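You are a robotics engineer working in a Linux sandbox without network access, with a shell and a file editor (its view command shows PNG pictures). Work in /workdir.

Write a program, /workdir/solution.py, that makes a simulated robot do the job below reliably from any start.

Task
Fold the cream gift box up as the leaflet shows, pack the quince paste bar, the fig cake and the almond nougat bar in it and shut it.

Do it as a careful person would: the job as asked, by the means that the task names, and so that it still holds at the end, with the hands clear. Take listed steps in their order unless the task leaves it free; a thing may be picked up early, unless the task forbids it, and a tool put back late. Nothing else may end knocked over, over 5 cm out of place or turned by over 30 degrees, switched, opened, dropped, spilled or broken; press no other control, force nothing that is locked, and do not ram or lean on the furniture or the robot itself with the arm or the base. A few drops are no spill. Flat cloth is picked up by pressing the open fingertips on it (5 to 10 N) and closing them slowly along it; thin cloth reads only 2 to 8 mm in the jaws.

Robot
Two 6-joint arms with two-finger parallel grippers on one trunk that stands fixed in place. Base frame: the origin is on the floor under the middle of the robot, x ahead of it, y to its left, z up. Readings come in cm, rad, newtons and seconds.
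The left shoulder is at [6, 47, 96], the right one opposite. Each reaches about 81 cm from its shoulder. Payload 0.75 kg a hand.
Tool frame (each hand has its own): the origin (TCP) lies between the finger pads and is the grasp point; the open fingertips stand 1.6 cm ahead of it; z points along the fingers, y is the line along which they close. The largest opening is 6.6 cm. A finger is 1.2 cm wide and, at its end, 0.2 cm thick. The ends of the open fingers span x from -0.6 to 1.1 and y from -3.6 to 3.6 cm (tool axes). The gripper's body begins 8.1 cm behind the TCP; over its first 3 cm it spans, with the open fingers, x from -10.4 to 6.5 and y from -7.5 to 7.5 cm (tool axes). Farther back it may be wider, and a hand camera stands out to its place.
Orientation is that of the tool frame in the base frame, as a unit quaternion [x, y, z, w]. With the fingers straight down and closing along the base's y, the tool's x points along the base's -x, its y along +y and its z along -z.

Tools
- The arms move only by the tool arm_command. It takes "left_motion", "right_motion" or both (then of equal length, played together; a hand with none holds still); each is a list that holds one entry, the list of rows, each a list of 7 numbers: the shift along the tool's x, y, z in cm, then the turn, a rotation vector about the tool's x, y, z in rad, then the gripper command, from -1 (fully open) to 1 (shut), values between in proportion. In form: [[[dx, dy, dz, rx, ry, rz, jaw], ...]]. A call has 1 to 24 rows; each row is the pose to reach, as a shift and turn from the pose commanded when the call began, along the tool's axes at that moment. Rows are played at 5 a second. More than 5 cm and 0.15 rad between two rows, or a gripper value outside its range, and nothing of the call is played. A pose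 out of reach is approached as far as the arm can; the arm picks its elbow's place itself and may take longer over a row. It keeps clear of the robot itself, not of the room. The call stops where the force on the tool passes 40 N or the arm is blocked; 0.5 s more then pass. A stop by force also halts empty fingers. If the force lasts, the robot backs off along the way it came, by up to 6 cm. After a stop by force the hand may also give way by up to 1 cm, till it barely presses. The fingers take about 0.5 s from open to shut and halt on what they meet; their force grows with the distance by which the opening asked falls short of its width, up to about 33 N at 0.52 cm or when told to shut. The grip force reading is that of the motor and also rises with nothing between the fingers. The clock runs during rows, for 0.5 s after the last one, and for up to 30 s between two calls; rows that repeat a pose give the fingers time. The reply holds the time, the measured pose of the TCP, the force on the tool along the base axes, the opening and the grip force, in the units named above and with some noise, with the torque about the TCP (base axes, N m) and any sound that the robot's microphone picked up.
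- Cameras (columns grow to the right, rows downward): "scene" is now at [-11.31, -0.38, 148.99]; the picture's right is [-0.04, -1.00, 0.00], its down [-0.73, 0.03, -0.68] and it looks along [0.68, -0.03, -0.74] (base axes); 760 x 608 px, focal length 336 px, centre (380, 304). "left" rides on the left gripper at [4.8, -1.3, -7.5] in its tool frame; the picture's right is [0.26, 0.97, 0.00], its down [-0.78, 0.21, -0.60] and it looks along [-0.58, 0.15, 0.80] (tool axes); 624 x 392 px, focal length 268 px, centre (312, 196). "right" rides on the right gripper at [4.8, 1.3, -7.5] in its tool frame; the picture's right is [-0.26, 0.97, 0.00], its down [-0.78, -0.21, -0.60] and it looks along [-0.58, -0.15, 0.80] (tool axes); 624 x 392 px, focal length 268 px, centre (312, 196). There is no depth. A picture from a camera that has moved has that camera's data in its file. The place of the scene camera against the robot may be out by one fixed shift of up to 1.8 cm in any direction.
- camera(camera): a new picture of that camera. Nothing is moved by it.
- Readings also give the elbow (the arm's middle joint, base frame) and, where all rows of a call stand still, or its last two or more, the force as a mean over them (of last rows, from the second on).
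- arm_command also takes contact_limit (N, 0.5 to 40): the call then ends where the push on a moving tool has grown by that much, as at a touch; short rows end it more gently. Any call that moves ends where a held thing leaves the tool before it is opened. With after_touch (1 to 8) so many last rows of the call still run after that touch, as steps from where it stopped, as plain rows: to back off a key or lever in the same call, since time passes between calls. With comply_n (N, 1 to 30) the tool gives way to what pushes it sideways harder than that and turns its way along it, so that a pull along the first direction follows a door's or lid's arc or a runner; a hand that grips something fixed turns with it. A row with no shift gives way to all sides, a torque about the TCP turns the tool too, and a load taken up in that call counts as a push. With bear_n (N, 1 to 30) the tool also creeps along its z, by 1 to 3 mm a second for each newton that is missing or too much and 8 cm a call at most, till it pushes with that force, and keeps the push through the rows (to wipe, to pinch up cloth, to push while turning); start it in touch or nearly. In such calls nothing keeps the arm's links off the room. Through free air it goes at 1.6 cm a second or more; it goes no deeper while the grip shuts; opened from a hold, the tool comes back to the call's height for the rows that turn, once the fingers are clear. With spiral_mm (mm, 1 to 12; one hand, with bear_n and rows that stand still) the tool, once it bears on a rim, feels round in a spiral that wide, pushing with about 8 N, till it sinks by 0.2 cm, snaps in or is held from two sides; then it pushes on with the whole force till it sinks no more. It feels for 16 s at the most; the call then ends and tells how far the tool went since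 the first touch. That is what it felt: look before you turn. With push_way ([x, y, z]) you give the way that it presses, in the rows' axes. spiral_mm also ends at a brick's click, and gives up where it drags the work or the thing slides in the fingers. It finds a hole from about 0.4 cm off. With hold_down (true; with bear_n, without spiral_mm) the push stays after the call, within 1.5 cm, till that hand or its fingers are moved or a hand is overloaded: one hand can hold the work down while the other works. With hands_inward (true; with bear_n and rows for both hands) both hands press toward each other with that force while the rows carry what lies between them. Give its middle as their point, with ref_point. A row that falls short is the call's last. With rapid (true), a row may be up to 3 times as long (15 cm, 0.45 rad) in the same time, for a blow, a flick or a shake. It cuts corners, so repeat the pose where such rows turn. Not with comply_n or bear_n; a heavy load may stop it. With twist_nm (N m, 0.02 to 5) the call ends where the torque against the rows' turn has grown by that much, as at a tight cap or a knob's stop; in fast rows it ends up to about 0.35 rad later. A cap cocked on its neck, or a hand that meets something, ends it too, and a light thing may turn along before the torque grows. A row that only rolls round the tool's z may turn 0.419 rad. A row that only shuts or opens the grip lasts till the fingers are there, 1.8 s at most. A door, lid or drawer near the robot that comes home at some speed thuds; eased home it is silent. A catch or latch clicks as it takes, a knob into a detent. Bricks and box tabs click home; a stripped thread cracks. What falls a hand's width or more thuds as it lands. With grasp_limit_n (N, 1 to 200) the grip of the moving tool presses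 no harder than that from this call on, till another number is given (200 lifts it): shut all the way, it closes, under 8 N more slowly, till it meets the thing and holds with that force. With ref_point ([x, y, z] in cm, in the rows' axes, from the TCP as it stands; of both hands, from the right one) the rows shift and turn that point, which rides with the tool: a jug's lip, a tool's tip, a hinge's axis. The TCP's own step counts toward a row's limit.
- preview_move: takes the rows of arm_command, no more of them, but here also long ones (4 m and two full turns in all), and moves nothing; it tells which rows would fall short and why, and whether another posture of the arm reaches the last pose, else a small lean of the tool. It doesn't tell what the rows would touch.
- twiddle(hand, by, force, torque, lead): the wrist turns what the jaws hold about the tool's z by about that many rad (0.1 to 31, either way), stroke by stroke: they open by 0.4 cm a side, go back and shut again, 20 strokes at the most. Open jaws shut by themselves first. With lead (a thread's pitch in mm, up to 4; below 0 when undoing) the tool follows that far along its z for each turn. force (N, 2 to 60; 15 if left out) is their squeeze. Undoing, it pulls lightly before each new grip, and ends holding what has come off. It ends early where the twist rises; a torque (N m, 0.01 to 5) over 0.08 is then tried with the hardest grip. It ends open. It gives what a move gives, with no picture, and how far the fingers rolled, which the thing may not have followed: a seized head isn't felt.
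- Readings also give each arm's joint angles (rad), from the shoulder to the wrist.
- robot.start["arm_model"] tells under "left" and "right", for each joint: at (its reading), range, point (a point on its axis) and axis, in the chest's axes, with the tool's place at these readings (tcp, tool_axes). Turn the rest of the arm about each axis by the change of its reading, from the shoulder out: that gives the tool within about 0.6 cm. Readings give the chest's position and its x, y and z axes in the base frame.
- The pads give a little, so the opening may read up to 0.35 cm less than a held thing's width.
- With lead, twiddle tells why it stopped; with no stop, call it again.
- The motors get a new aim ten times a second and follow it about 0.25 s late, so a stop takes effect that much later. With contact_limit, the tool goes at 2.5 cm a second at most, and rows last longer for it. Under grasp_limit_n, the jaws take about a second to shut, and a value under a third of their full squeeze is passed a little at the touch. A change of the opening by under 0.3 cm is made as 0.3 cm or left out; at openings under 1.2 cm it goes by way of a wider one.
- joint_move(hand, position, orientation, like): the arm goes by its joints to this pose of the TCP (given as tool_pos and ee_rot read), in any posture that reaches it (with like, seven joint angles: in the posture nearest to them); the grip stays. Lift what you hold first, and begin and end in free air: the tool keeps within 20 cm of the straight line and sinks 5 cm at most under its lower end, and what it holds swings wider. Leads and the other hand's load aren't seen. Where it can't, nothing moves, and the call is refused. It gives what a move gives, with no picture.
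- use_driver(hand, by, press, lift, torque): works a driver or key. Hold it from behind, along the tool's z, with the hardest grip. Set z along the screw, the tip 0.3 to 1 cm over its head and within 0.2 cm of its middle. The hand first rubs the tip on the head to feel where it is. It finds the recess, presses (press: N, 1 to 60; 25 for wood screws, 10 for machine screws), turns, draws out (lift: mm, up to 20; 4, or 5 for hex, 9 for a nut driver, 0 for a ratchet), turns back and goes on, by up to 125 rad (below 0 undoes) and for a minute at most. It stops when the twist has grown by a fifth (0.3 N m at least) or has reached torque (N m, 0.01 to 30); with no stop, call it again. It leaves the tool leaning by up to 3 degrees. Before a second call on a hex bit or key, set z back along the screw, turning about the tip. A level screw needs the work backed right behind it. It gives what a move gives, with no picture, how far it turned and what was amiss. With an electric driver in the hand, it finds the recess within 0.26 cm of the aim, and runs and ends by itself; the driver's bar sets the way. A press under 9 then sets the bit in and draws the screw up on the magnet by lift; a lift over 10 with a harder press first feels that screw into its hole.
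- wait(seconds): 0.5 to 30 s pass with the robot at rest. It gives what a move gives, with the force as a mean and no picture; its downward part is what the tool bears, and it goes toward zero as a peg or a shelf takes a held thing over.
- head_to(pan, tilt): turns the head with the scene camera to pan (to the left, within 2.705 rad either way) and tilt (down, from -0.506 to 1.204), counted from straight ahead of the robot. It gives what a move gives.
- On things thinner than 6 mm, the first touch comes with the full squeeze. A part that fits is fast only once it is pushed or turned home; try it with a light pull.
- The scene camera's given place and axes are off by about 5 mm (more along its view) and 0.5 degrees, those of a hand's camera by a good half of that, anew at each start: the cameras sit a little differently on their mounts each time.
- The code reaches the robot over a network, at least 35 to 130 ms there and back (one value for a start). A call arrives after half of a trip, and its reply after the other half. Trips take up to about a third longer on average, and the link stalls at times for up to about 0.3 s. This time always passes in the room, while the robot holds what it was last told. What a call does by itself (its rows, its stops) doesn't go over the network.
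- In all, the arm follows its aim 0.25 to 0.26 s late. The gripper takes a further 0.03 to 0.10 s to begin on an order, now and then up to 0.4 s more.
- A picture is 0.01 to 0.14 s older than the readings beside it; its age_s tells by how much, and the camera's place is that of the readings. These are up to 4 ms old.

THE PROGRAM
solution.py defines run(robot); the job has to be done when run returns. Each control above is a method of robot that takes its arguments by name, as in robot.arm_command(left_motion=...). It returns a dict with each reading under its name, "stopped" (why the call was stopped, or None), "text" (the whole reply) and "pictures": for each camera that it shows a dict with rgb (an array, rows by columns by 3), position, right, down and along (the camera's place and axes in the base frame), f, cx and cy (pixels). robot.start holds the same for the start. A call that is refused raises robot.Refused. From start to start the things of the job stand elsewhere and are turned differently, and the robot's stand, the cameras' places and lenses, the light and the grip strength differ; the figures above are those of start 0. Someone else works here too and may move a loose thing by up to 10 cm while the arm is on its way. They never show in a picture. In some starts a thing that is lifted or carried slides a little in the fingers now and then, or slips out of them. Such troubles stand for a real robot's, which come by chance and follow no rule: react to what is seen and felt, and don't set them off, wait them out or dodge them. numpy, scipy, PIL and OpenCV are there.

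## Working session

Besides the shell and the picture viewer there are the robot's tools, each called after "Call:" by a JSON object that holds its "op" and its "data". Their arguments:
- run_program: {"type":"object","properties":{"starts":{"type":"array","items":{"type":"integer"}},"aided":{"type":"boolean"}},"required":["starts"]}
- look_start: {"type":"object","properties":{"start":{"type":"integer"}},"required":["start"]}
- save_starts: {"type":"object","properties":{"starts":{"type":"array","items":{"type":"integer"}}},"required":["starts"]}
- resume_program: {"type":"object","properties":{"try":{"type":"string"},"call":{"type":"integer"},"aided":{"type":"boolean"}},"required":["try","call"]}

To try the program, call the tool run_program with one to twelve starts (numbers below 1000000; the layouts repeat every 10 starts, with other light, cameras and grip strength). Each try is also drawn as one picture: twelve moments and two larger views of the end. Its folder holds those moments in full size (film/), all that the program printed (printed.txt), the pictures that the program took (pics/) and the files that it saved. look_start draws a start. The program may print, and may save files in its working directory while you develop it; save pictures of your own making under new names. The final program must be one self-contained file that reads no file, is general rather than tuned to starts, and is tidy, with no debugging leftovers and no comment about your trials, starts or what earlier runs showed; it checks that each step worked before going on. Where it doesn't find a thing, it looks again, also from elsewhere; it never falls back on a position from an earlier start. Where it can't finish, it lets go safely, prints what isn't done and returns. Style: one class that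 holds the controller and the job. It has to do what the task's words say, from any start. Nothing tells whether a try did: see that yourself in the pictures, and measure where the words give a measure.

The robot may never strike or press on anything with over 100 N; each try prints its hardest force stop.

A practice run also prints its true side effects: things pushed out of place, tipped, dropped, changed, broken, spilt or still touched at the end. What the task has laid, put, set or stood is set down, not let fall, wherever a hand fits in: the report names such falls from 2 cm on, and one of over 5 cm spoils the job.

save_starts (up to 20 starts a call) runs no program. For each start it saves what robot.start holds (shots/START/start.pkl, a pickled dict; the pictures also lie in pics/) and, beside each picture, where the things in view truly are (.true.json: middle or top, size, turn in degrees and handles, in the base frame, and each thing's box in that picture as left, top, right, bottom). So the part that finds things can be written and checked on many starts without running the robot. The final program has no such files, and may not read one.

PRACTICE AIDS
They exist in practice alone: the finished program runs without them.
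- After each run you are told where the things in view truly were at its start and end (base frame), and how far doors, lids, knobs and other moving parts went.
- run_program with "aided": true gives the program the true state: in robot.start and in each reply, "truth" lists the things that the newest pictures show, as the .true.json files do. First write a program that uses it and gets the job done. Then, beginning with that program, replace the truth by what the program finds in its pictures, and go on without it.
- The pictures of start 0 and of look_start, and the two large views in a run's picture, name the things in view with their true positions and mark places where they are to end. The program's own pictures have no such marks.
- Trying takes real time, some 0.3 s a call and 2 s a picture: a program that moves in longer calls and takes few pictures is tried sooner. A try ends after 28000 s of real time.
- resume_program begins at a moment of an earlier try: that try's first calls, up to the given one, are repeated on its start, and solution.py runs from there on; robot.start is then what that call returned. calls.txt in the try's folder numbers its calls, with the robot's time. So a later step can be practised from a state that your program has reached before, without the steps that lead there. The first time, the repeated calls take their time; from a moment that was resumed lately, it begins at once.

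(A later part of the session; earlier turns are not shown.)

```bash
cd /workdir && ls && wc -l src/*.py && cat src/a_head.py
```

```text
dev
pics
runs
shots
solution.py
src
start0
v
  345 src/a_head.py
  397 src/b_core.py
  264 src/c_fold.py
  114 src/d_pack.py
   74 src/e_shut.py
   88 src/z_dev.py
 1282 total
"""Folds a roll-end gift box from its flat blank, packs three sweets in it and shuts it.

Lengths are in cm, angles in degrees (joint angles in rad), forces in N. The box frame has its
origin on the table under the middle of the box's floor, u to the right, v to the lid, z up.
"""
import itertools

import cv2
import numpy as np
from scipy.ndimage import gaussian_filter, map_coordinates
from scipy.optimize import least_squares
from scipy.spatial.transform import Rotation

HANDS = {"left": -1, "right": 1}
OTHER = {"left": "right", "right": "left"}
UP = np.array([0.0, 0.0, 1.0])


class Failure(Exception):
    """A step of the job could not be done."""


class OutOfReach(Failure):
    """An arm cannot take the pose asked of it."""


def unit(v):
    return np.asarray(v, float) / np.linalg.norm(v)


def wrap(angle, period=360.0):
    return (angle + period / 2) % period - period / 2


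def cosd(angle):
    return np.cos(np.radians(angle))


def sind(angle):
    return np.sin(np.radians(angle))


def rx(angle):
    c, s = cosd(angle), sind(angle)
    return np.array([[1, 0, 0], [0, c, -s], [0, s, c]])


def ry(angle):
    c, s = cosd(angle), sind(angle)
    return np.array([[c, 0, s], [0, 1, 0], [-s, 0, c]])


def rz(angle):
    c, s = cosd(angle), sind(angle)
    return np.array([[c, -s, 0], [s, c, 0], [0, 0, 1]])


def from_rotvec(v):
    return cv2.Rodrigues(np.array(v, float))[0]


def to_rotvec(matrix):
    return Rotation.from_matrix(matrix).as_rotvec()


# ---------------------------------------------------------------------------------------- arms

SHOULDER = np.array([6.0, -47.0, 96.0])
MIRROR = np.diag([1.0, -1.0, 1.0])
FINGERS_DOWN = np.diag([-1.0, 1.0, -1.0])
FLANGE = np.array([[0.0, 0, 1], [0, 1, 0], [-1, 0, 0]])
TIP = np.array([0.36, 0.0, 1.6])  # midway between the fingertips, in the tool frame
OPEN = 6.6
HAND_CORNERS = np.array([(x, y, z) for x, reach, z in ((-10.4, 2.3, -9.5), (-2.8, 7.5, -8.1), (2.5, 7.5, -8.1), (6.5, 2.4, -7.2))
                         for y in (-reach, reach)])
STAND = (19.5, 83.0)  # front and top of the platform that carries the arms
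JOINT_LAG = np.array([0.002, 0.0135, 0.007, 0.003, 0.003, 0.003])  # friction over stiffness
JOINT_SAG = np.array([0.0, 0.013, -0.006, 0.0, 0.005, 0.0])
JOINT_STIFFNESS = np.array([85.0, 280.0, 270.0, 45.0, 100.0, 15.0])  # N m / rad


def lean(azimuth, elevation, roll=0.0):
    """Tool axes with the wrist in this direction from the fingertips; at roll 0 the jaws are level."""
    return rz(azimuth + 180) @ ry(elevation - 90) @ FINGERS_DOWN @ rz(roll)


def forward(hand, q):
    """Fingertip point and tool axes at these joint angles."""
    a = np.degrees(q)
    upper = rz(a[0]) @ ry(a[1])
    fore = upper @ ry(a[2] - 90)
    axes = fore @ rx(a[3]) @ ry(a[4]) @ rx(a[5]) @ FLANGE
    tip = SHOULDER + upper @ [6, 0, 30] + fore @ [30, 0, 0] + axes @ (TIP + [0, 0, 20])
    return (MIRROR @ tip, MIRROR @ axes @ MIRROR) if hand == "left" else (tip, axes)


def inverse(hand, tip, axes):
    """Joint angles for this fingertip point and these tool axes."""
    if hand == "left":
        tip, axes = MIRROR @ tip, MIRROR @ axes @ MIRROR
    wrist = tip - axes @ (TIP + [0, 0, 20]) - SHOULDER
    upper, fore, crook = np.hypot(6, 30), 30.0, np.arctan2(6, 30)
    if np.linalg.norm(wrist) > 59.9:
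        raise OutOfReach(f"the {hand} arm is too short")
    bend = np.arccos((wrist @ wrist - upper ** 2 - fore ** 2) / (2 * upper * fore))
    waist = np.arctan2(wrist[1], wrist[0])
    shoulder = (np.arctan2(np.hypot(*wrist[:2]), wrist[2]) - crook
                - np.arctan2(fore * np.sin(bend), upper + fore * np.cos(bend)))
    local = (rz(np.degrees(waist)) @ ry(np.degrees(shoulder + bend + crook) - 90)).T @ axes
    pitch = np.arccos(np.clip(local[0, 2], -1, 1))
    twist = np.arctan2(local[1, 2], -local[2, 2])
    jaws = (rx(np.degrees(twist)) @ ry(np.degrees(pitch))).T @ local[:, 1]
    roll = np.arctan2(jaws[2], jaws[1])
    if shoulder > 1.17 or not 0.1 < pitch < 2.12 or max(abs(twist), abs(roll)) > 2.95:
        raise OutOfReach(f"a joint of the {hand} arm is at its limit: {np.round([shoulder, twist, pitch, roll], 2)}")
    return np.array([waist, shoulder, bend + crook, twist, pitch, roll])


def yielding(hand, q, force):
    """How far the joints' aims must lead for the fingertips to push with this force."""
    if not force.any():
        return np.zeros(6)
    tip = forward(hand, q)[0]
    levers = np.array([forward(hand, q + 1e-5 * e)[0] - tip for e in np.eye(6)]) / 1e-3
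    return levers @ force / JOINT_STIFFNESS


# ----------------------------------------------------------------------------------------- box

CARD = 0.3
HALF_DEPTH = 5.75
LID_HINGE = np.array([0.0, 5.8, 5.43])
FRONT = np.array([0.0, -1.0, 0.0])


def both_halves(points):
    return points + [(-u, v) for u, v in points[::-1]]


def make_panels():
    """Each panel's parent, a point on its crease, the way outward from it, and its flat outline."""
    panels = {
        "floor": (None, (0, 0), (1, 0), both_halves([(10.33, -5.75), (10.33, 5.75)])),
        "front": ("floor", (0, -5.75), (0, -1), both_halves([(9.98, -11.05), (9.98, -5.75)])),
        "back": ("floor", (0, 5.75), (0, 1), both_halves([(9.98, 5.75), (9.98, 11.03)])),
        "lid": ("back", (0, 11.03), (0, 1), both_halves([(9.2, 11.03), (9.2, 22.2)])),
        "tuck": ("lid", (0, 22.2), (0, 1), both_halves([(8.85, 22.2), (8.85, 25.2), (8.3, 26.4), (7.0, 26.95)])),
    }
    ear = [(9.98, 5.95), (15.0, 5.95), (15.5, 6.2), (15.5, 9.3), (12.8, 10.7), (9.98, 10.95)]
    for hand, side in HANDS.items():
        for name, parent, outline in (
                ("front ear", "front", [(u, -v) for u, v in ear]),
                ("back ear", "back", ear),
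                ("outer", "floor", [(10.33, -5.75), (15.64, -5.75), (15.64, 5.75), (10.33, 5.75)]),
                ("top", f"{hand} outer", [(15.64, -5.6), (16.3, -5.6), (16.3, 5.6), (15.64, 5.6)]),
                ("inner", f"{hand} top", [(16.3, -5.45), (21.6, -5.3), (21.6, 5.3), (16.3, 5.45)]),
                ("wing", "lid", [(9.2, 11.1), (11.2, 12.2), (13.0, 14.6), (13.8, 17.2), (13.8, 20.3), (9.2, 21.6)])):
            panels[f"{hand} {name}"] = (parent, (side * outline[0][0], 0), (side, 0),
                                        [(side * u, v) for u, v in outline])
    return {name: (parent, np.array([*point, CARD / 2]), np.array([*way, 0.0]),
                   np.array([(u, v, CARD / 2) for u, v in outline]))
            for name, (parent, point, way, outline) in panels.items()}


PANELS = make_panels()


def panel_frames(folds):
    """For each panel, the turn and shift that take its flat points to where these folds put them."""
    frames = {None: (np.eye(3), np.zeros(3))}
    for name, (parent, point, way, _) in PANELS.items():
        turn, shift = frames[parent]
        fold = from_rotvec(np.array([way[1], -way[0], 0]) * np.radians(folds.get(name, 0.0)))
        frames[name] = (turn @ fold, shift + turn @ (point - fold @ point))
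    return frames


def rim_samples(outline, spacing=0.4):
    """Points along a convex outline, with the edge's direction and its outward normal at each."""
    rows = []
    for a, b in zip(outline, np.roll(outline, -1, 0)):
        count = int(np.linalg.norm(b - a) / spacing)
        normal = np.cross(unit(b - a), UP)
        normal *= np.sign(normal @ (a - outline.mean(0)))
        rows += [(a + (b - a) * (k + 0.5) / count, unit(b - a), normal) for k in range(count)]
    return np.array(rows)


RIMS = {name: rim_samples(panel[3]) for name, panel in PANELS.items()}
RIM_OWNER = np.concatenate([np.full(len(rim), k) for k, rim in enumerate(RIMS.values())])
RIM = np.concatenate(list(RIMS.values()))


def folded(folds, points, owners):
    """Flat points of the blank, each on the panel with that number, after folding."""
    frames = panel_frames(folds)
    turns = np.array([frames[name][0] for name in PANELS])
    shifts = np.array([frames[name][1] for name in PANELS])
    return np.einsum("nij,nj->ni", turns[owners], points) + shifts[owners]


# ------------------------------------------------------------------------------------ pictures

# outlines of the two fingertips as the right hand's camera sees them, in the tool frame
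FINGER_OUTLINES = np.array([[(0.6, 4.15, 1.62), (0.88, 3.3, 1.62), (-0.16, 3.3, 1.62), (-1.21, 3.68, 1.62)],
                            [(0.6, -4.37, 1.62), (0.88, -3.3, 1.62), (-0.16, -3.3, 1.62), (-1.3, -4.04, 1.62)]])


def project(view, pose, points):
    """Pixels of these points for a camera at this pose (position, axes); nan behind the camera."""
    d = (points - pose[0]) @ pose[1]
    depth = np.where(d[..., 2:] > 1.0, d[..., 2:], np.nan)
    return view["centre"] + view["f"] * d[..., :2] / depth


def sample(image, pixels):
    pixels = np.nan_to_num(pixels, nan=-9.0)
    return map_coordinates(image, [pixels[..., 1], pixels[..., 0]], order=1, cval=0.0)


def silhouette(view, pose, folds):
    """Mask of the pixels that the card covers."""
    mask = np.zeros(view["blue"].shape, np.uint8)
    frames = panel_frames(folds)
    for name, panel in PANELS.items():
        turn, shift = frames[name]
        corners = np.concatenate([panel[3] + CARD / 2 * UP, panel[3] - CARD / 2 * UP]) @ turn.T + shift
        pixels = project(view, pose, corners)
        if np.isfinite(pixels).all():
            cv2.fillConvexPoly(mask, cv2.convexHull(np.int32(pixels * 16)), 1, shift=4)
    return mask


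def match_rim(view, pose, folds, reach):
    """Finds the card's edge against the table within reach pixels of where it is expected.

    Returns the flat points that were found, their panels, their pixels and the edge's normals.
    """
    def seen(points):
        return project(view, pose, folded(folds, points, RIM_OWNER))

    middle = seen(RIM[:, 0])
    normal = (seen(RIM[:, 0] + 0.05 * RIM[:, 1]) - middle)[:, ::-1] * [1, -1]
    normal /= np.linalg.norm(normal, axis=1, keepdims=True) + 1e-9
    normal *= np.sign(((seen(RIM[:, 0] + 0.05 * RIM[:, 2]) - middle) * normal).sum(1))[:, None]
    face = np.sign(((seen(RIM[:, 0] + 0.05 * UP) - middle) * normal).sum(1))
    points = RIM[:, 0] + np.nan_to_num(face)[:, None] * CARD / 2 * UP
    pixels = seen(points)
    covered = silhouette(view, pose, folds).astype(np.float32)
    keep = np.isfinite(pixels + normal).all(1)
    keep &= (sample(covered, pixels + 2 * normal) < 0.3) & (sample(covered, pixels + 4 * normal) < 0.3)
    points, owners, pixels, normal = points[keep], RIM_OWNER[keep], pixels[keep], normal[keep]

    steps = np.arange(-reach - 3, reach + 3.1, 0.5)
    line = pixels[:, None] + normal[:, None] * steps[:, None]
    blue, card, wood = (sample(view[key], line) for key in ("blue", "card", "wood"))
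    drop = (blue[:, 4:-8] - blue[:, 8:-4]) * (card[:, :-12] > 0.5) * (wood[:, 12:] > 0.5)
    best = np.argmax(drop * np.exp(-0.5 * (steps[6:-6] / reach) ** 2), 1).clip(1, drop.shape[1] - 2)
    before, peak, after = (drop[np.arange(len(best)), best + k] for k in (-1, 0, 1))
    offset = steps[6:-6][best] + 0.5 * np.clip(0.5 * (before - after) / np.minimum(before - 2 * peak + after, -1e-3), -1, 1)
    good = peak > 14
    return points[good], owners[good], (pixels + normal * offset[:, None])[good], normal[good]


def align(views, state, spread, reaches):
    """Fits the parameters x so that the card's outline lies on its edges in all the views.

    state(x) gives the cameras' poses in the box frame and the folds; spread is how far each
    parameter may well be from zero. Returns x, its covariance and the number of edge points that fit.
    """
    x = np.zeros(len(spread))
    prior = np.diag(1 / np.square(spread))
    information, fitting = prior, 0
    for reach in reaches:
        poses, folds = state(x)
        matches = [match_rim(view, pose, folds, reach) for view, pose in zip(views, poses)]

        def errors(y):
            poses, folds = state(y)
            return np.nan_to_num(np.concatenate([
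                ((project(view, pose, folded(folds, points, owners)) - pixels) * normal).sum(1)
                for view, pose, (points, owners, pixels, normal) in zip(views, poses, matches)]))

        error = errors(x)
        slopes = np.column_stack([(errors(x + 1e-3 * s * e) - error) / (1e-3 * s)
                                  for s, e in zip(spread, np.eye(len(x)))])
        for _ in range(5):
            weight = 0.2 / ((0.2 * reach) ** 2 + error ** 2)
            information = slopes.T @ (slopes * weight[:, None]) + prior
            step = -np.linalg.solve(information, slopes.T @ (weight * error) + prior @ x)
            x, error = x + step, error + slopes @ step
        fitting = int((abs(error) < 1.0).sum())
    return x, np.linalg.inv(information), fitting


def find_finger(view, pixels):
    """How far a fingertip's outline lies in the picture from these pixels."""
    points, normals = [], []
    for a, b in zip(pixels, pixels[1:]):
        normal = unit((b - a)[::-1] * [1, -1])
        normals += [normal * np.sign(normal @ (a - pixels.mean(0)))] * 12
        points += list(a + (b - a) * np.linspace(0.1, 0.9, 12)[:, None])
    points, normals = np.array(points), np.array(normals)
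    shift = np.zeros(2)
    for span, step in ((24, 1.0), (1.2, 0.15)):
        grid = shift + np.array(list(itertools.product(np.arange(-span, span + 0.01, step), repeat=2)))
        inside, outside = (sample(view["red"], grid[:, None] + points + k * normals) for k in (-1, 1))
        dark = sample(view["red"], grid[:, None] + points - 4 * normals) < 70
        shift = grid[np.argmax((np.sqrt((outside - inside).clip(0)) * dark).sum(1))]
    return shift


# ------------------------------------------------------------------------------------- packets

WRAPPERS = {"quince paste bar": (0.585, 0.304, 0.111), "fig cake": (0.385, 0.23, 0.385),
            "almond nougat bar": (0.308, 0.452, 0.24)}  # shares of red, green and blue
PACKET = np.array([7.8, 4.2, 2.1])


def match_packet(view, pose, name, middle, span, cell, yaws):
    """Looks for a packet's top, a white label in a frame of its wrapper's colour, within span of this point.

    Returns how well it fits, and the x, y and yaw at which it fits best.
    """
    half, reach = int(6 / cell), int((span + 6) / cell)
    x, y = np.mgrid[-reach:reach + 1, -reach:reach + 1] * cell
    pixels = project(view, pose, middle + np.dstack([x, y, 0 * x]))
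    rgb = np.dstack([sample(view[key], pixels) for key in ("red", "green", "blue")])
    light = rgb.sum(2)
    wrapper, white = (np.clip(1.6 - np.linalg.norm(rgb / (light[..., None] + 1) - colour, axis=2) / 0.06, 0, 1)
                      for colour in (WRAPPERS[name], 1 / 3))
    layers = np.float32(np.dstack([wrapper, white * np.clip(light / 200 - 0.7, 0, 1)]))
    x, y = np.mgrid[-half:half + 1, -half:half + 1] * cell
    best = (0.0, None)
    for yaw in yaws:
        along, across = abs(x * cosd(yaw) + y * sind(yaw)), abs(y * cosd(yaw) - x * sind(yaw))
        top, label = (np.clip(np.minimum(part * PACKET[0] - along, part * PACKET[1] - across) / cell + 0.5, 0, 1)
                      for part in (0.5, 0.35))
        round_it = np.maximum(along - PACKET[0] / 2, across - PACKET[1] / 2) > 1.4
        frame, label, round_it = (mask / mask.sum() for mask in (top - label, label, round_it))
        shape = np.float32(np.dstack([frame + 0.2 * label - round_it, 0.8 * label - 0.6 * frame - 0.2 * round_it]))
        _, score, _, (column, row) = cv2.minMaxLoc(cv2.matchTemplate(layers, shape, cv2.TM_CCORR))
        if score > best[0]:
            best = (score, np.array([*(middle[:2] + (np.array([row, column]) + half - reach) * cell), yaw]))
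    return best
```

```bash
cd /workdir && cat src/b_core.py
```

```text
def to_table(view, pose, height, key, cell=0.5):
    """A layer of the view as a map of the plane at this height: rows along x, columns along y."""
    x, y = np.meshgrid(np.arange(*MAP_X, cell), np.arange(*MAP_Y, cell), indexing="ij")
    return sample(view[key], project(view, pose, np.stack([x, y, np.full_like(x, height)], -1)))


MAP_X, MAP_Y = (-10.0, 95.0), (-70.0, 70.0)
WORK_YAW = -90.0  # the lid points away from the robot
PRESS_POINTS = [np.array([side * u, v, CARD]) for side in (-1, 1) for u, v in (
    (19, 0), (13, 0), (12.7, -8.3), (12.7, 8.3), (11.3, 18), (6, 24.5), (7, -8.4), (7, 13), (7, 0))]
BLANK_MIDDLE = np.array([0.0, 6.0, 0.0])
HOLD_FORCE = 17.0


class BoxPacker:
    """Drives both arms and does the job."""

    def __init__(self, robot):
        self.robot = robot
        self.reading = robot.start
        self.offset = {hand: np.zeros(6) for hand in HANDS}  # true joint angles less the readings
        self.mount_error = {camera: np.zeros(6) for camera in (*HANDS, "scene")}
        self.white = {}
        self.goal, self.aim, self.way, self.push, self.jaw = {}, {}, {}, {}, {}
        for hand in HANDS:
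            self.resync(hand)
            self.jaw[hand] = self.width(hand)
        self.sightings, self.fingertips, self.stations = [], [], []
        self.origin, self.yaw, self.folds = np.zeros(3), 0.0, {}
        self.clicks = 0

    # ------------------------------------------------------------------------------------ motion

    def joints(self, hand):
        return np.array(self.reading[f"{hand}_joint angles"])[[0, 1, 3, 4, 5, 6]]

    def width(self, hand):
        return self.reading[f"{hand}_gripper_width"]

    def where(self, hand):
        return forward(hand, self.joints(hand) + self.offset[hand])

    def resync(self, hand):
        """Takes the arm's measured posture as its commanded one, as the robot does after a stop."""
        self.goal[hand] = self.joints(hand) + self.offset[hand]
        self.aim[hand] = self.joints(hand) - JOINT_SAG
        self.way[hand], self.push[hand] = np.zeros(6), np.zeros(3)

    def rows(self, hand, waypoints, step):
        """Straight lines through the waypoints (tip, axes, jaw, push), cut into rows; None keeps a value."""
        last = [*forward(hand, self.goal[hand]), self.jaw[hand], self.push[hand]]
        rows = []
        for waypoint in waypoints:
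            tip, axes, jaw, push = [old if new is None else np.asarray(new, float)
                                    for old, new in itertools.zip_longest(last, waypoint)]
            turn = to_rotvec(last[1].T @ axes)
            count = int(np.ceil(max(1, np.linalg.norm(tip - last[0]) / step - 1e-6, np.linalg.norm(turn) / 0.11,
                                    np.linalg.norm(push - last[3]) / 5)))
            for part in np.arange(1, count + 1) / count:
                q = inverse(hand, last[0] + part * (tip - last[0]), last[1] @ from_rotvec(part * turn))
                rows.append((q, last[2] + part * (jaw - last[2]), last[3] + part * (push - last[3])))
            last = [tip, axes, jaw, push]
        return rows

    def joint_rows(self, hand, tip, axes, jaw):
        """Rows that blend the joint angles, for a flight whose straight line the wrist cannot follow."""
        start, end = self.goal[hand], inverse(hand, tip, axes)
        rows, last = [], forward(hand, start)
        for part in np.linspace(0, 1, 400)[1:]:
            q = start + (end - start) * part
            pose = forward(hand, q)
            if part == 1 or np.linalg.norm(pose[0] - last[0]) > 3.0 or np.linalg.norm(to_rotvec(last[1].T @ pose[1])) > 0.1:
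                rows.append((q, jaw, np.zeros(3)))
                last = pose
        return rows

    def play(self, paths, hold=0, settle=False, **options):
        """Plays rows on one arm or both, leading each joint by its friction; False after a stop."""
        length = max(map(len, paths.values())) + hold
        for first in range(0, length, 24):
            motions = {}
            for hand, path in paths.items():
                tip0, axes0 = forward(hand, self.aim[hand])
                motion = []
                for k in range(first, min(first + 24, length)):
                    q, jaw, push = path[min(k, len(path) - 1)]
                    self.way[hand] = np.clip(self.way[hand] + (q - self.goal[hand]) / 0.002, -1, 1)
                    self.aim[hand] = (q - self.offset[hand] - JOINT_SAG + JOINT_LAG * self.way[hand]
                                      + yielding(hand, q, push))
                    self.goal[hand], self.jaw[hand], self.push[hand] = q, float(jaw), push
                    tip, axes = forward(hand, self.aim[hand])
                    shift = axes0.T @ (tip - axes @ TIP - tip0) + TIP
                    motion.append(np.r_[shift, to_rotvec(axes0.T @ axes), np.clip(1 - 2 * jaw / OPEN, -1, 1)].tolist())
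                motions[f"{hand}_motion"] = [motion]
            self.reading = self.robot.arm_command(**motions, **options)
            self.clicks += self.reading["text"].partition("heard:")[2].count("click")
            if self.reading["stopped"] or "out of reach" in self.reading["text"]:
                for hand in paths:
                    self.resync(hand)
                return False
        if settle:
            for hand in paths:
                error = self.joints(hand) + self.offset[hand] - self.goal[hand]
                self.aim[hand] = self.aim[hand] + 0.7 * error * (abs(self.way[hand]) > 0.99)
        return True

    def move(self, hand, *waypoints, step=3.0, **options):
        return self.play({hand: self.rows(hand, waypoints, step)}, **options)

    def move_both(self, waypoints, step=3.0, **options):
        """Moves the hands together, so that they pass each of their waypoints at the same time."""
        return self.play({hand: self.rows(hand, points, step) for hand, points in waypoints.items()}, **options)

    def fly(self, targets):
        """Takes hands through free air to (tip, axes, jaw)."""
        paths = {}
        for hand, target in targets.items():
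            try:
                paths[hand] = self.rows(hand, [target], 3.5)
                if abs(np.diff([self.goal[hand]] + [row[0] for row in paths[hand]], axis=0)).max() > 0.3:
                    raise OutOfReach("the wrist would flip")
            except OutOfReach:
                paths[hand] = self.joint_rows(hand, *target[:3])
        if not self.play(paths, hold=1, settle=True):
            raise Failure("an arm was stopped on its way")

    def at(self, point):
        return self.origin + rz(self.yaw) @ point

    def pose(self, hand, point, axes, jaw=0.0, finger=(0, 0, 0), push=(0, 0, 0)):
        """A waypoint from values in the box frame, given as for the right hand and mirrored for the left.

        The point is midway between the fingertips, or on the one that lies more in the direction finger.
        """
        flip = rz(self.yaw) @ np.diag([HANDS[hand], 1.0, 1.0])
        tip = point - axes[:, 1] * np.sign(axes[:, 1] @ finger) * jaw / 2
        return self.origin + flip @ tip, flip @ axes @ np.diag([1.0, HANDS[hand], 1.0]), jaw, flip @ push

    def room_pose(self, hand, point, azimuth, elevation, roll=0.0):
        """The same from values in the base frame, with the height counted from the table."""
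        flip = MIRROR if hand == "left" else np.eye(3)
        return flip @ point + self.origin[2] * UP, flip @ lean(azimuth, elevation, roll) @ flip

    def park(self):
        self.fly({hand: (*self.room_pose(hand, (27, -41, 99 - self.origin[2]), -160, 85), OPEN) for hand in HANDS})

    # ------------------------------------------------------------------------------------ seeing

    def take(self, camera):
        """A new picture, white-balanced and split into the layers that the searches use."""
        picture = self.robot.camera(camera=camera)["pictures"][camera]
        rgb = gaussian_filter(picture["rgb"].astype(np.float32), (0.7, 0.7, 0))
        bright = (rgb[..., 0] > 150) & (rgb[..., 2] > 0.64 * rgb[..., 0])
        if camera not in self.white and bright.sum() > 3000:
            self.white[camera] = np.median(rgb[bright], 0)
        red, green, blue = np.moveaxis(rgb * 205 / self.white.get(camera, np.array([210, 200, 180])), -1, 0)
        axes = Rotation.from_matrix(np.column_stack([picture[key] for key in ("right", "down", "along")])).as_matrix()
        view = {"camera": camera, "f": picture["f"], "centre": np.array([picture["cx"], picture["cy"]]) - 0.5,
                "mount": (np.array(picture["position"]), axes), "q": None,
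                "red": red, "green": green, "blue": blue,
                "card": np.float32((blue > 0.66 * red) & (red > 78) & (green > 0.8 * red)),
                "wood": np.float32((blue < 0.6 * red) & (red > 40) & (green < 0.88 * red))}
        if camera in HANDS:
            view["q"] = self.joints(camera)
            tip, tool = forward(camera, view["q"])
            view["mount"] = (tool.T @ (view["mount"][0] - tip) + TIP, tool.T @ axes)
        return view

    @staticmethod
    def mounted(view, error):
        return view["mount"][0] + error[:3], view["mount"][1] @ from_rotvec(error[3:])

    def camera_pose(self, view, offset=None, mount_error=None):
        """Where the camera truly was, in the base frame."""
        camera = view["camera"]
        position, axes = self.mounted(view, (mount_error or self.mount_error)[camera])
        if camera not in HANDS:
            return position, axes
        tip, tool = forward(camera, view["q"] + (offset or self.offset)[camera])
        return tip + tool @ (position - TIP), tool @ axes

    @staticmethod
    def in_box_frame(pose, origin, yaw):
        return rz(-yaw) @ (pose[0] - origin), rz(-yaw) @ pose[1]

    def search_blank(self, view):
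        """Looks for the flat blank's shape all over the table, and for the table's height by its size."""
        pose, best = self.camera_pose(view), (0.0, None, None)
        heights = [self.origin[2]] if self.stations else np.arange(66.0, 84.0, 2.0)
        shapes = {}
        for yaw in range(-180, 180, 4):
            shape = np.zeros((65, 65), np.uint8)
            for panel in PANELS.values():
                cv2.fillConvexPoly(shape, np.int32(((panel[3] @ rz(yaw).T)[:, 1::-1] + 32) * 16), 1, shift=4)
            ring = cv2.dilate(shape, np.ones((7, 7), np.uint8)) - shape
            shapes[yaw] = np.float32(shape / shape.sum() - ring / ring.sum())
        for height in heights:
            signs = np.float32(to_table(view, pose, height, "card", 1.0) - to_table(view, pose, height, "wood", 1.0))
            for yaw, shape in shapes.items():
                _, score, _, (column, row) = cv2.minMaxLoc(cv2.matchTemplate(signs, shape, cv2.TM_CCORR))
                if score > best[0]:
                    best = (score, np.array([MAP_X[0] + row + 32, MAP_Y[0] + column + 32, height]), yaw)
        if best[0] < 0.85:
            return False
        _, self.origin, self.yaw = best
        return self.track([view], reaches=(6, 4, 3, 2), slack=2.0) > 60

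    def track(self, views, free=(), reaches=(12, 8, 5, 3, 2), slack=1.0):
        """Refines the box's place and the folds named in free; returns how many edge points agree."""
        cameras = [self.camera_pose(view) for view in views]

        def unpack(x):
            return (self.origin + [x[0], x[1], 0], self.yaw + x[2],
                    {**self.folds, **{name: self.folds.get(name, 0.0) + d for name, d in zip(free, x[3:])}})

        def state(x):
            origin, yaw, folds = unpack(x)
            return [self.in_box_frame(camera, origin, yaw) for camera in cameras], folds

        x, _, fitting = align(views, state, np.r_[slack, slack, 3 * slack, [6.0] * len(free)], reaches)
        self.origin, self.yaw, self.folds = unpack(x)
        return fitting

    def sight(self, view):
        """Notes where the camera stood against the flat blank, and where it saw the fingertips."""
        position, axes = self.in_box_frame(self.camera_pose(view), self.origin, self.yaw)
        own = view["camera"] in HANDS

        def state(x):
            return [(position + x[:3], from_rotvec(x[3:]) @ axes)], {}

        spread = [1.0] * 3 + [0.06] * 3 if own else [3.0] * 3 + [0.04] * 3
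        x, covariance, fitting = align([view], state, np.array(spread),
                                       (35, 25, 15, 8, 5, 3, 2) if own else (6, 4, 3, 2))
        note = {key: view[key] for key in ("camera", "q", "mount", "f", "centre")}
        if fitting > 45:
            noise = np.diag(np.square([0.05] * 3 + [0.002] * 3)) if own else 0.0
            self.sightings.append({**note, "pose": state(x)[0][0], "station": len(self.stations) - 1,
                                   "weight": np.linalg.inv(np.linalg.cholesky(covariance + noise))})
        if own and self.width(view["camera"]) > OPEN - 0.1:
            for outline in FINGER_OUTLINES * [1, HANDS[view["camera"]], 1]:
                pixels = project(view, view["mount"], outline)
                self.fingertips.append({**note, "point": outline[1:3].mean(0), "pixel": find_finger(view, pixels)
                                        + project(view, view["mount"], outline[1:3].mean(0))})

    def calibrate(self):
        """Fits joint offsets, camera mounts, table height and the blank's places to all the sightings."""
        spread = np.r_[[0.04] * 12, ([0.25] * 3 + [0.005] * 3) * 2, [1.2] * 3 + [0.009] * 3]

        def unpack(x):
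            return (dict(zip(HANDS, x[:12].reshape(2, 6))), dict(zip(self.mount_error, x[12:30].reshape(3, 6))),
                    x[30], x[31:].reshape(-1, 3))

        def errors(x):
            offset, mount_error, height, stations = unpack(x)
            rows = [x[:30] / spread]
            for note in self.sightings:
                bx, by, yaw = stations[note["station"]]
                position, axes = self.in_box_frame(self.camera_pose(note, offset, mount_error), [bx, by, height], yaw)
                rows.append(note["weight"] @ np.r_[position - note["pose"][0], to_rotvec(axes @ note["pose"][1].T)])
            for note in self.fingertips:
                mount = self.mounted(note, mount_error[note["camera"]])
                rows.append((project(note, mount, note["point"]) - note["pixel"]) / 1.5)
            return np.concatenate(rows)

        start = np.r_[np.ravel(list(self.offset.values())), np.ravel(list(self.mount_error.values())),
                      self.origin[2], np.ravel(self.stations)]
        fit = least_squares(errors, start, loss="soft_l1", f_scale=2.0, x_scale="jac", max_nfev=30)
        offset, self.mount_error, height, stations = unpack(fit.x)
        for hand in HANDS:
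            self.goal[hand] = self.goal[hand] + offset[hand] - self.offset[hand]
        self.offset, self.stations = offset, list(stations)
        self.origin, self.yaw = np.array([*stations[-1][:2], height]), stations[-1][2]
        return fit

    def find_blank(self):
        """Finds the flat blank in the scene camera, moving the arms out of the way if need be."""
        for attempt in range(3):
            view = self.take("scene")
            if self.search_blank(view):
                return view
            self.fly({hand: (*self.room_pose(hand, (26, -44, 99 + 3 * attempt - self.origin[2]), -170, 85), OPEN) for hand in HANDS})
        raise Failure("the flat box is not to be seen")

    def survey(self, poses):
        """Takes pictures of the blank from these poses of both hands and calibrates the robot with them."""
        for _ in range(3):
            view = self.find_blank()
            origin, yaw, count = self.origin, self.yaw, len(self.sightings)
            self.stations.append(np.array([*origin[:2], yaw]))
            self.sight(view)
            for pose in poses:
                self.fly({hand: (*self.room_pose(hand, *pose), OPEN) for hand in HANDS})
                for hand in HANDS:
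                    self.sight(self.take(hand))
            self.park()
            self.find_blank()
            if np.linalg.norm(self.origin - origin) < 0.3 and abs(wrap(self.yaw - yaw)) < 1.0:
                return self.calibrate()
            del self.sightings[count:], self.stations[-1]
        raise Failure("the box does not lie still")

    def map_table(self, view):
        """Notes the part of the table that is seen to be there, and where the things at its back begin."""
        pose = self.camera_pose(view)
        wood = np.uint8(to_table(view, pose, self.origin[2], "wood", 1.0) > 0.5)
        _, labels, stats, _ = cv2.connectedComponentsWithStats(cv2.morphologyEx(wood, cv2.MORPH_OPEN, np.ones((3, 3))))
        rows, columns = np.nonzero(labels == 1 + np.argmax(stats[1:, cv2.CC_STAT_AREA]))
        self.table = cv2.convexHull(np.float32(np.c_[rows + MAP_X[0], columns + MAP_Y[0]]))
        blank = silhouette(view, self.in_box_frame(pose, self.origin, self.yaw), self.folds)
        view["other"] = view["card"] * (1 - cv2.dilate(blank, np.ones((7, 7), np.uint8)))
        x = np.arange(*MAP_X, 0.5)
        middle = abs(np.arange(*MAP_Y, 0.5)) < 25
        blocked = (to_table(view, pose, self.origin[2], "other")[:, middle] > 0.5).sum(1) > 16
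        self.far = x[np.argmax((blocked & (x > 50)) | (x > 80))]

    # ------------------------------------------------------------------------- moving the blank

    def blank_path(self, middle, turn, count):
        """The blank's origin and yaw while its middle goes straight to this place and it turns so far."""
        start = self.at(BLANK_MIDDLE)
        return [(start + part * (middle - start) - rz(self.yaw + part * turn) @ BLANK_MIDDLE, self.yaw + part * turn)
                for part in np.linspace(0, 1, count)]

    def plan_drag(self, middle, turn):
        """The two points, as far apart as can be, by which the hands can take the blank along that path."""
        path = self.blank_path(middle, turn, 4)
        farthest = [(origin + RIM[::4, 0] @ rz(yaw).T)[:, 0].max() for origin, yaw in path]
        if max(farthest) > max(self.far - 1.0, farthest[0] + 0.1):
            return None
        tracks = {hand: [] for hand in HANDS}
        for hand, point in itertools.product(HANDS, PRESS_POINTS):
            track = np.array([origin + rz(yaw) @ point for origin, yaw in path])
            try:
                for tip in track:
                    inverse(hand, tip, self.drag_axes(hand))
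            except OutOfReach:
                continue
            if all(tip[0] > 28 and cv2.pointPolygonTest(self.table, tuple(map(float, tip[:2])), True) > 1 for tip in track):
                tracks[hand].append((point, track))
        pairs = [(np.linalg.norm(a - b), {"left": a, "right": b})
                 for (a, left), (b, right) in itertools.product(tracks["left"], tracks["right"])
                 if (left - right)[:, 1].min() > 9]
        apart, points = max(pairs, key=lambda pair: pair[0], default=(0, None))
        return points if apart > 22 or abs(turn) < 15 else None

    def drag_axes(self, hand):
        return self.room_pose(hand, (0, 0, 0), -112, 58)[1]

    def drag(self, points, middle, turn):
        """Presses two fingertips on the blank and slides it over the table."""
        path = self.blank_path(middle, turn, 9)
        tracks = {hand: np.array([origin + rz(yaw) @ point for origin, yaw in path]) + 0.3 * UP
                  for hand, point in points.items()}
        self.fly({hand: (track[0] + 7 * UP, self.drag_axes(hand), 0.0) for hand, track in tracks.items()})
        self.move_both({hand: [(track[0] + 1.5 * UP,)] for hand, track in tracks.items()}, step=1.5, settle=True)
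        self.move_both({hand: [(track[0],), (None, None, None, -10 * UP)] for hand, track in tracks.items()}, step=0.5)
        pace = max(np.linalg.norm(np.diff(track, axis=0), axis=1).max() for track in tracks.values())
        paths = {}
        for hand, track in tracks.items():
            fine = np.array([np.interp(np.linspace(0, 8, int(8 * pace) + 4), range(9), c) for c in track.T]).T
            paths[hand] = [(b, None, None, 5 * (b - a) / (np.linalg.norm(b - a) + 0.05) - 10 * UP)
                           for a, b in zip(fine, fine[1:])]
        self.play({hand: [(inverse(hand, tip, self.drag_axes(hand)), 0.0, push) for tip, _, _, push in path]
                   for hand, path in paths.items()}, hold=1)
        self.move_both({hand: [(self.where(hand)[0], None, None, np.zeros(3)), (self.where(hand)[0] + 7 * UP,)]
                        for hand in HANDS}, step=2.0)
        self.origin, self.yaw = path[-1]

    def place_blank(self):
        """Slides and turns the flat blank to where both arms can work on it, with its lid away from the robot."""
        for _ in range(12):
            self.map_table(self.find_blank())
            goal = np.array([min(self.far - 22.5, 44.0), 0.0, self.origin[2]])
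            pivot = np.array([min(self.far - 26.5, 43.0), 0.0, self.origin[2]])
            needed = wrap(WORK_YAW - self.yaw)
            if abs(needed) < 4 and np.linalg.norm(self.at(BLANK_MIDDLE) - goal) < 1.6:
                return
            for limit in (60, 48, 36, 24, 12, 0):
                turn = np.clip(needed, -limit, limit)
                middle = goal if turn == needed else pivot
                points = self.plan_drag(middle, turn)
                if points:
                    self.drag(points, middle, turn)
                    self.park()
                    break
        raise Failure("the flat box could not be brought into place")

    def prepare(self):
        self.robot.head_to(pan=0.0, tilt=0.95)
        self.park()
        self.survey([((36, -14, 20), -130, 85, 0), ((42, -15, 16), -100, 62, 35), ((33, -13, 17), -130, 60, 80)])
        self.place_blank()
        self.survey([((38, -17, 9), -90, 35, 90), ((48, -14, 11), -90, 45, 90), ((36, -11, 11), -110, 65, 0),
                     ((38, -12, 13), -150, 55, 60)])
```

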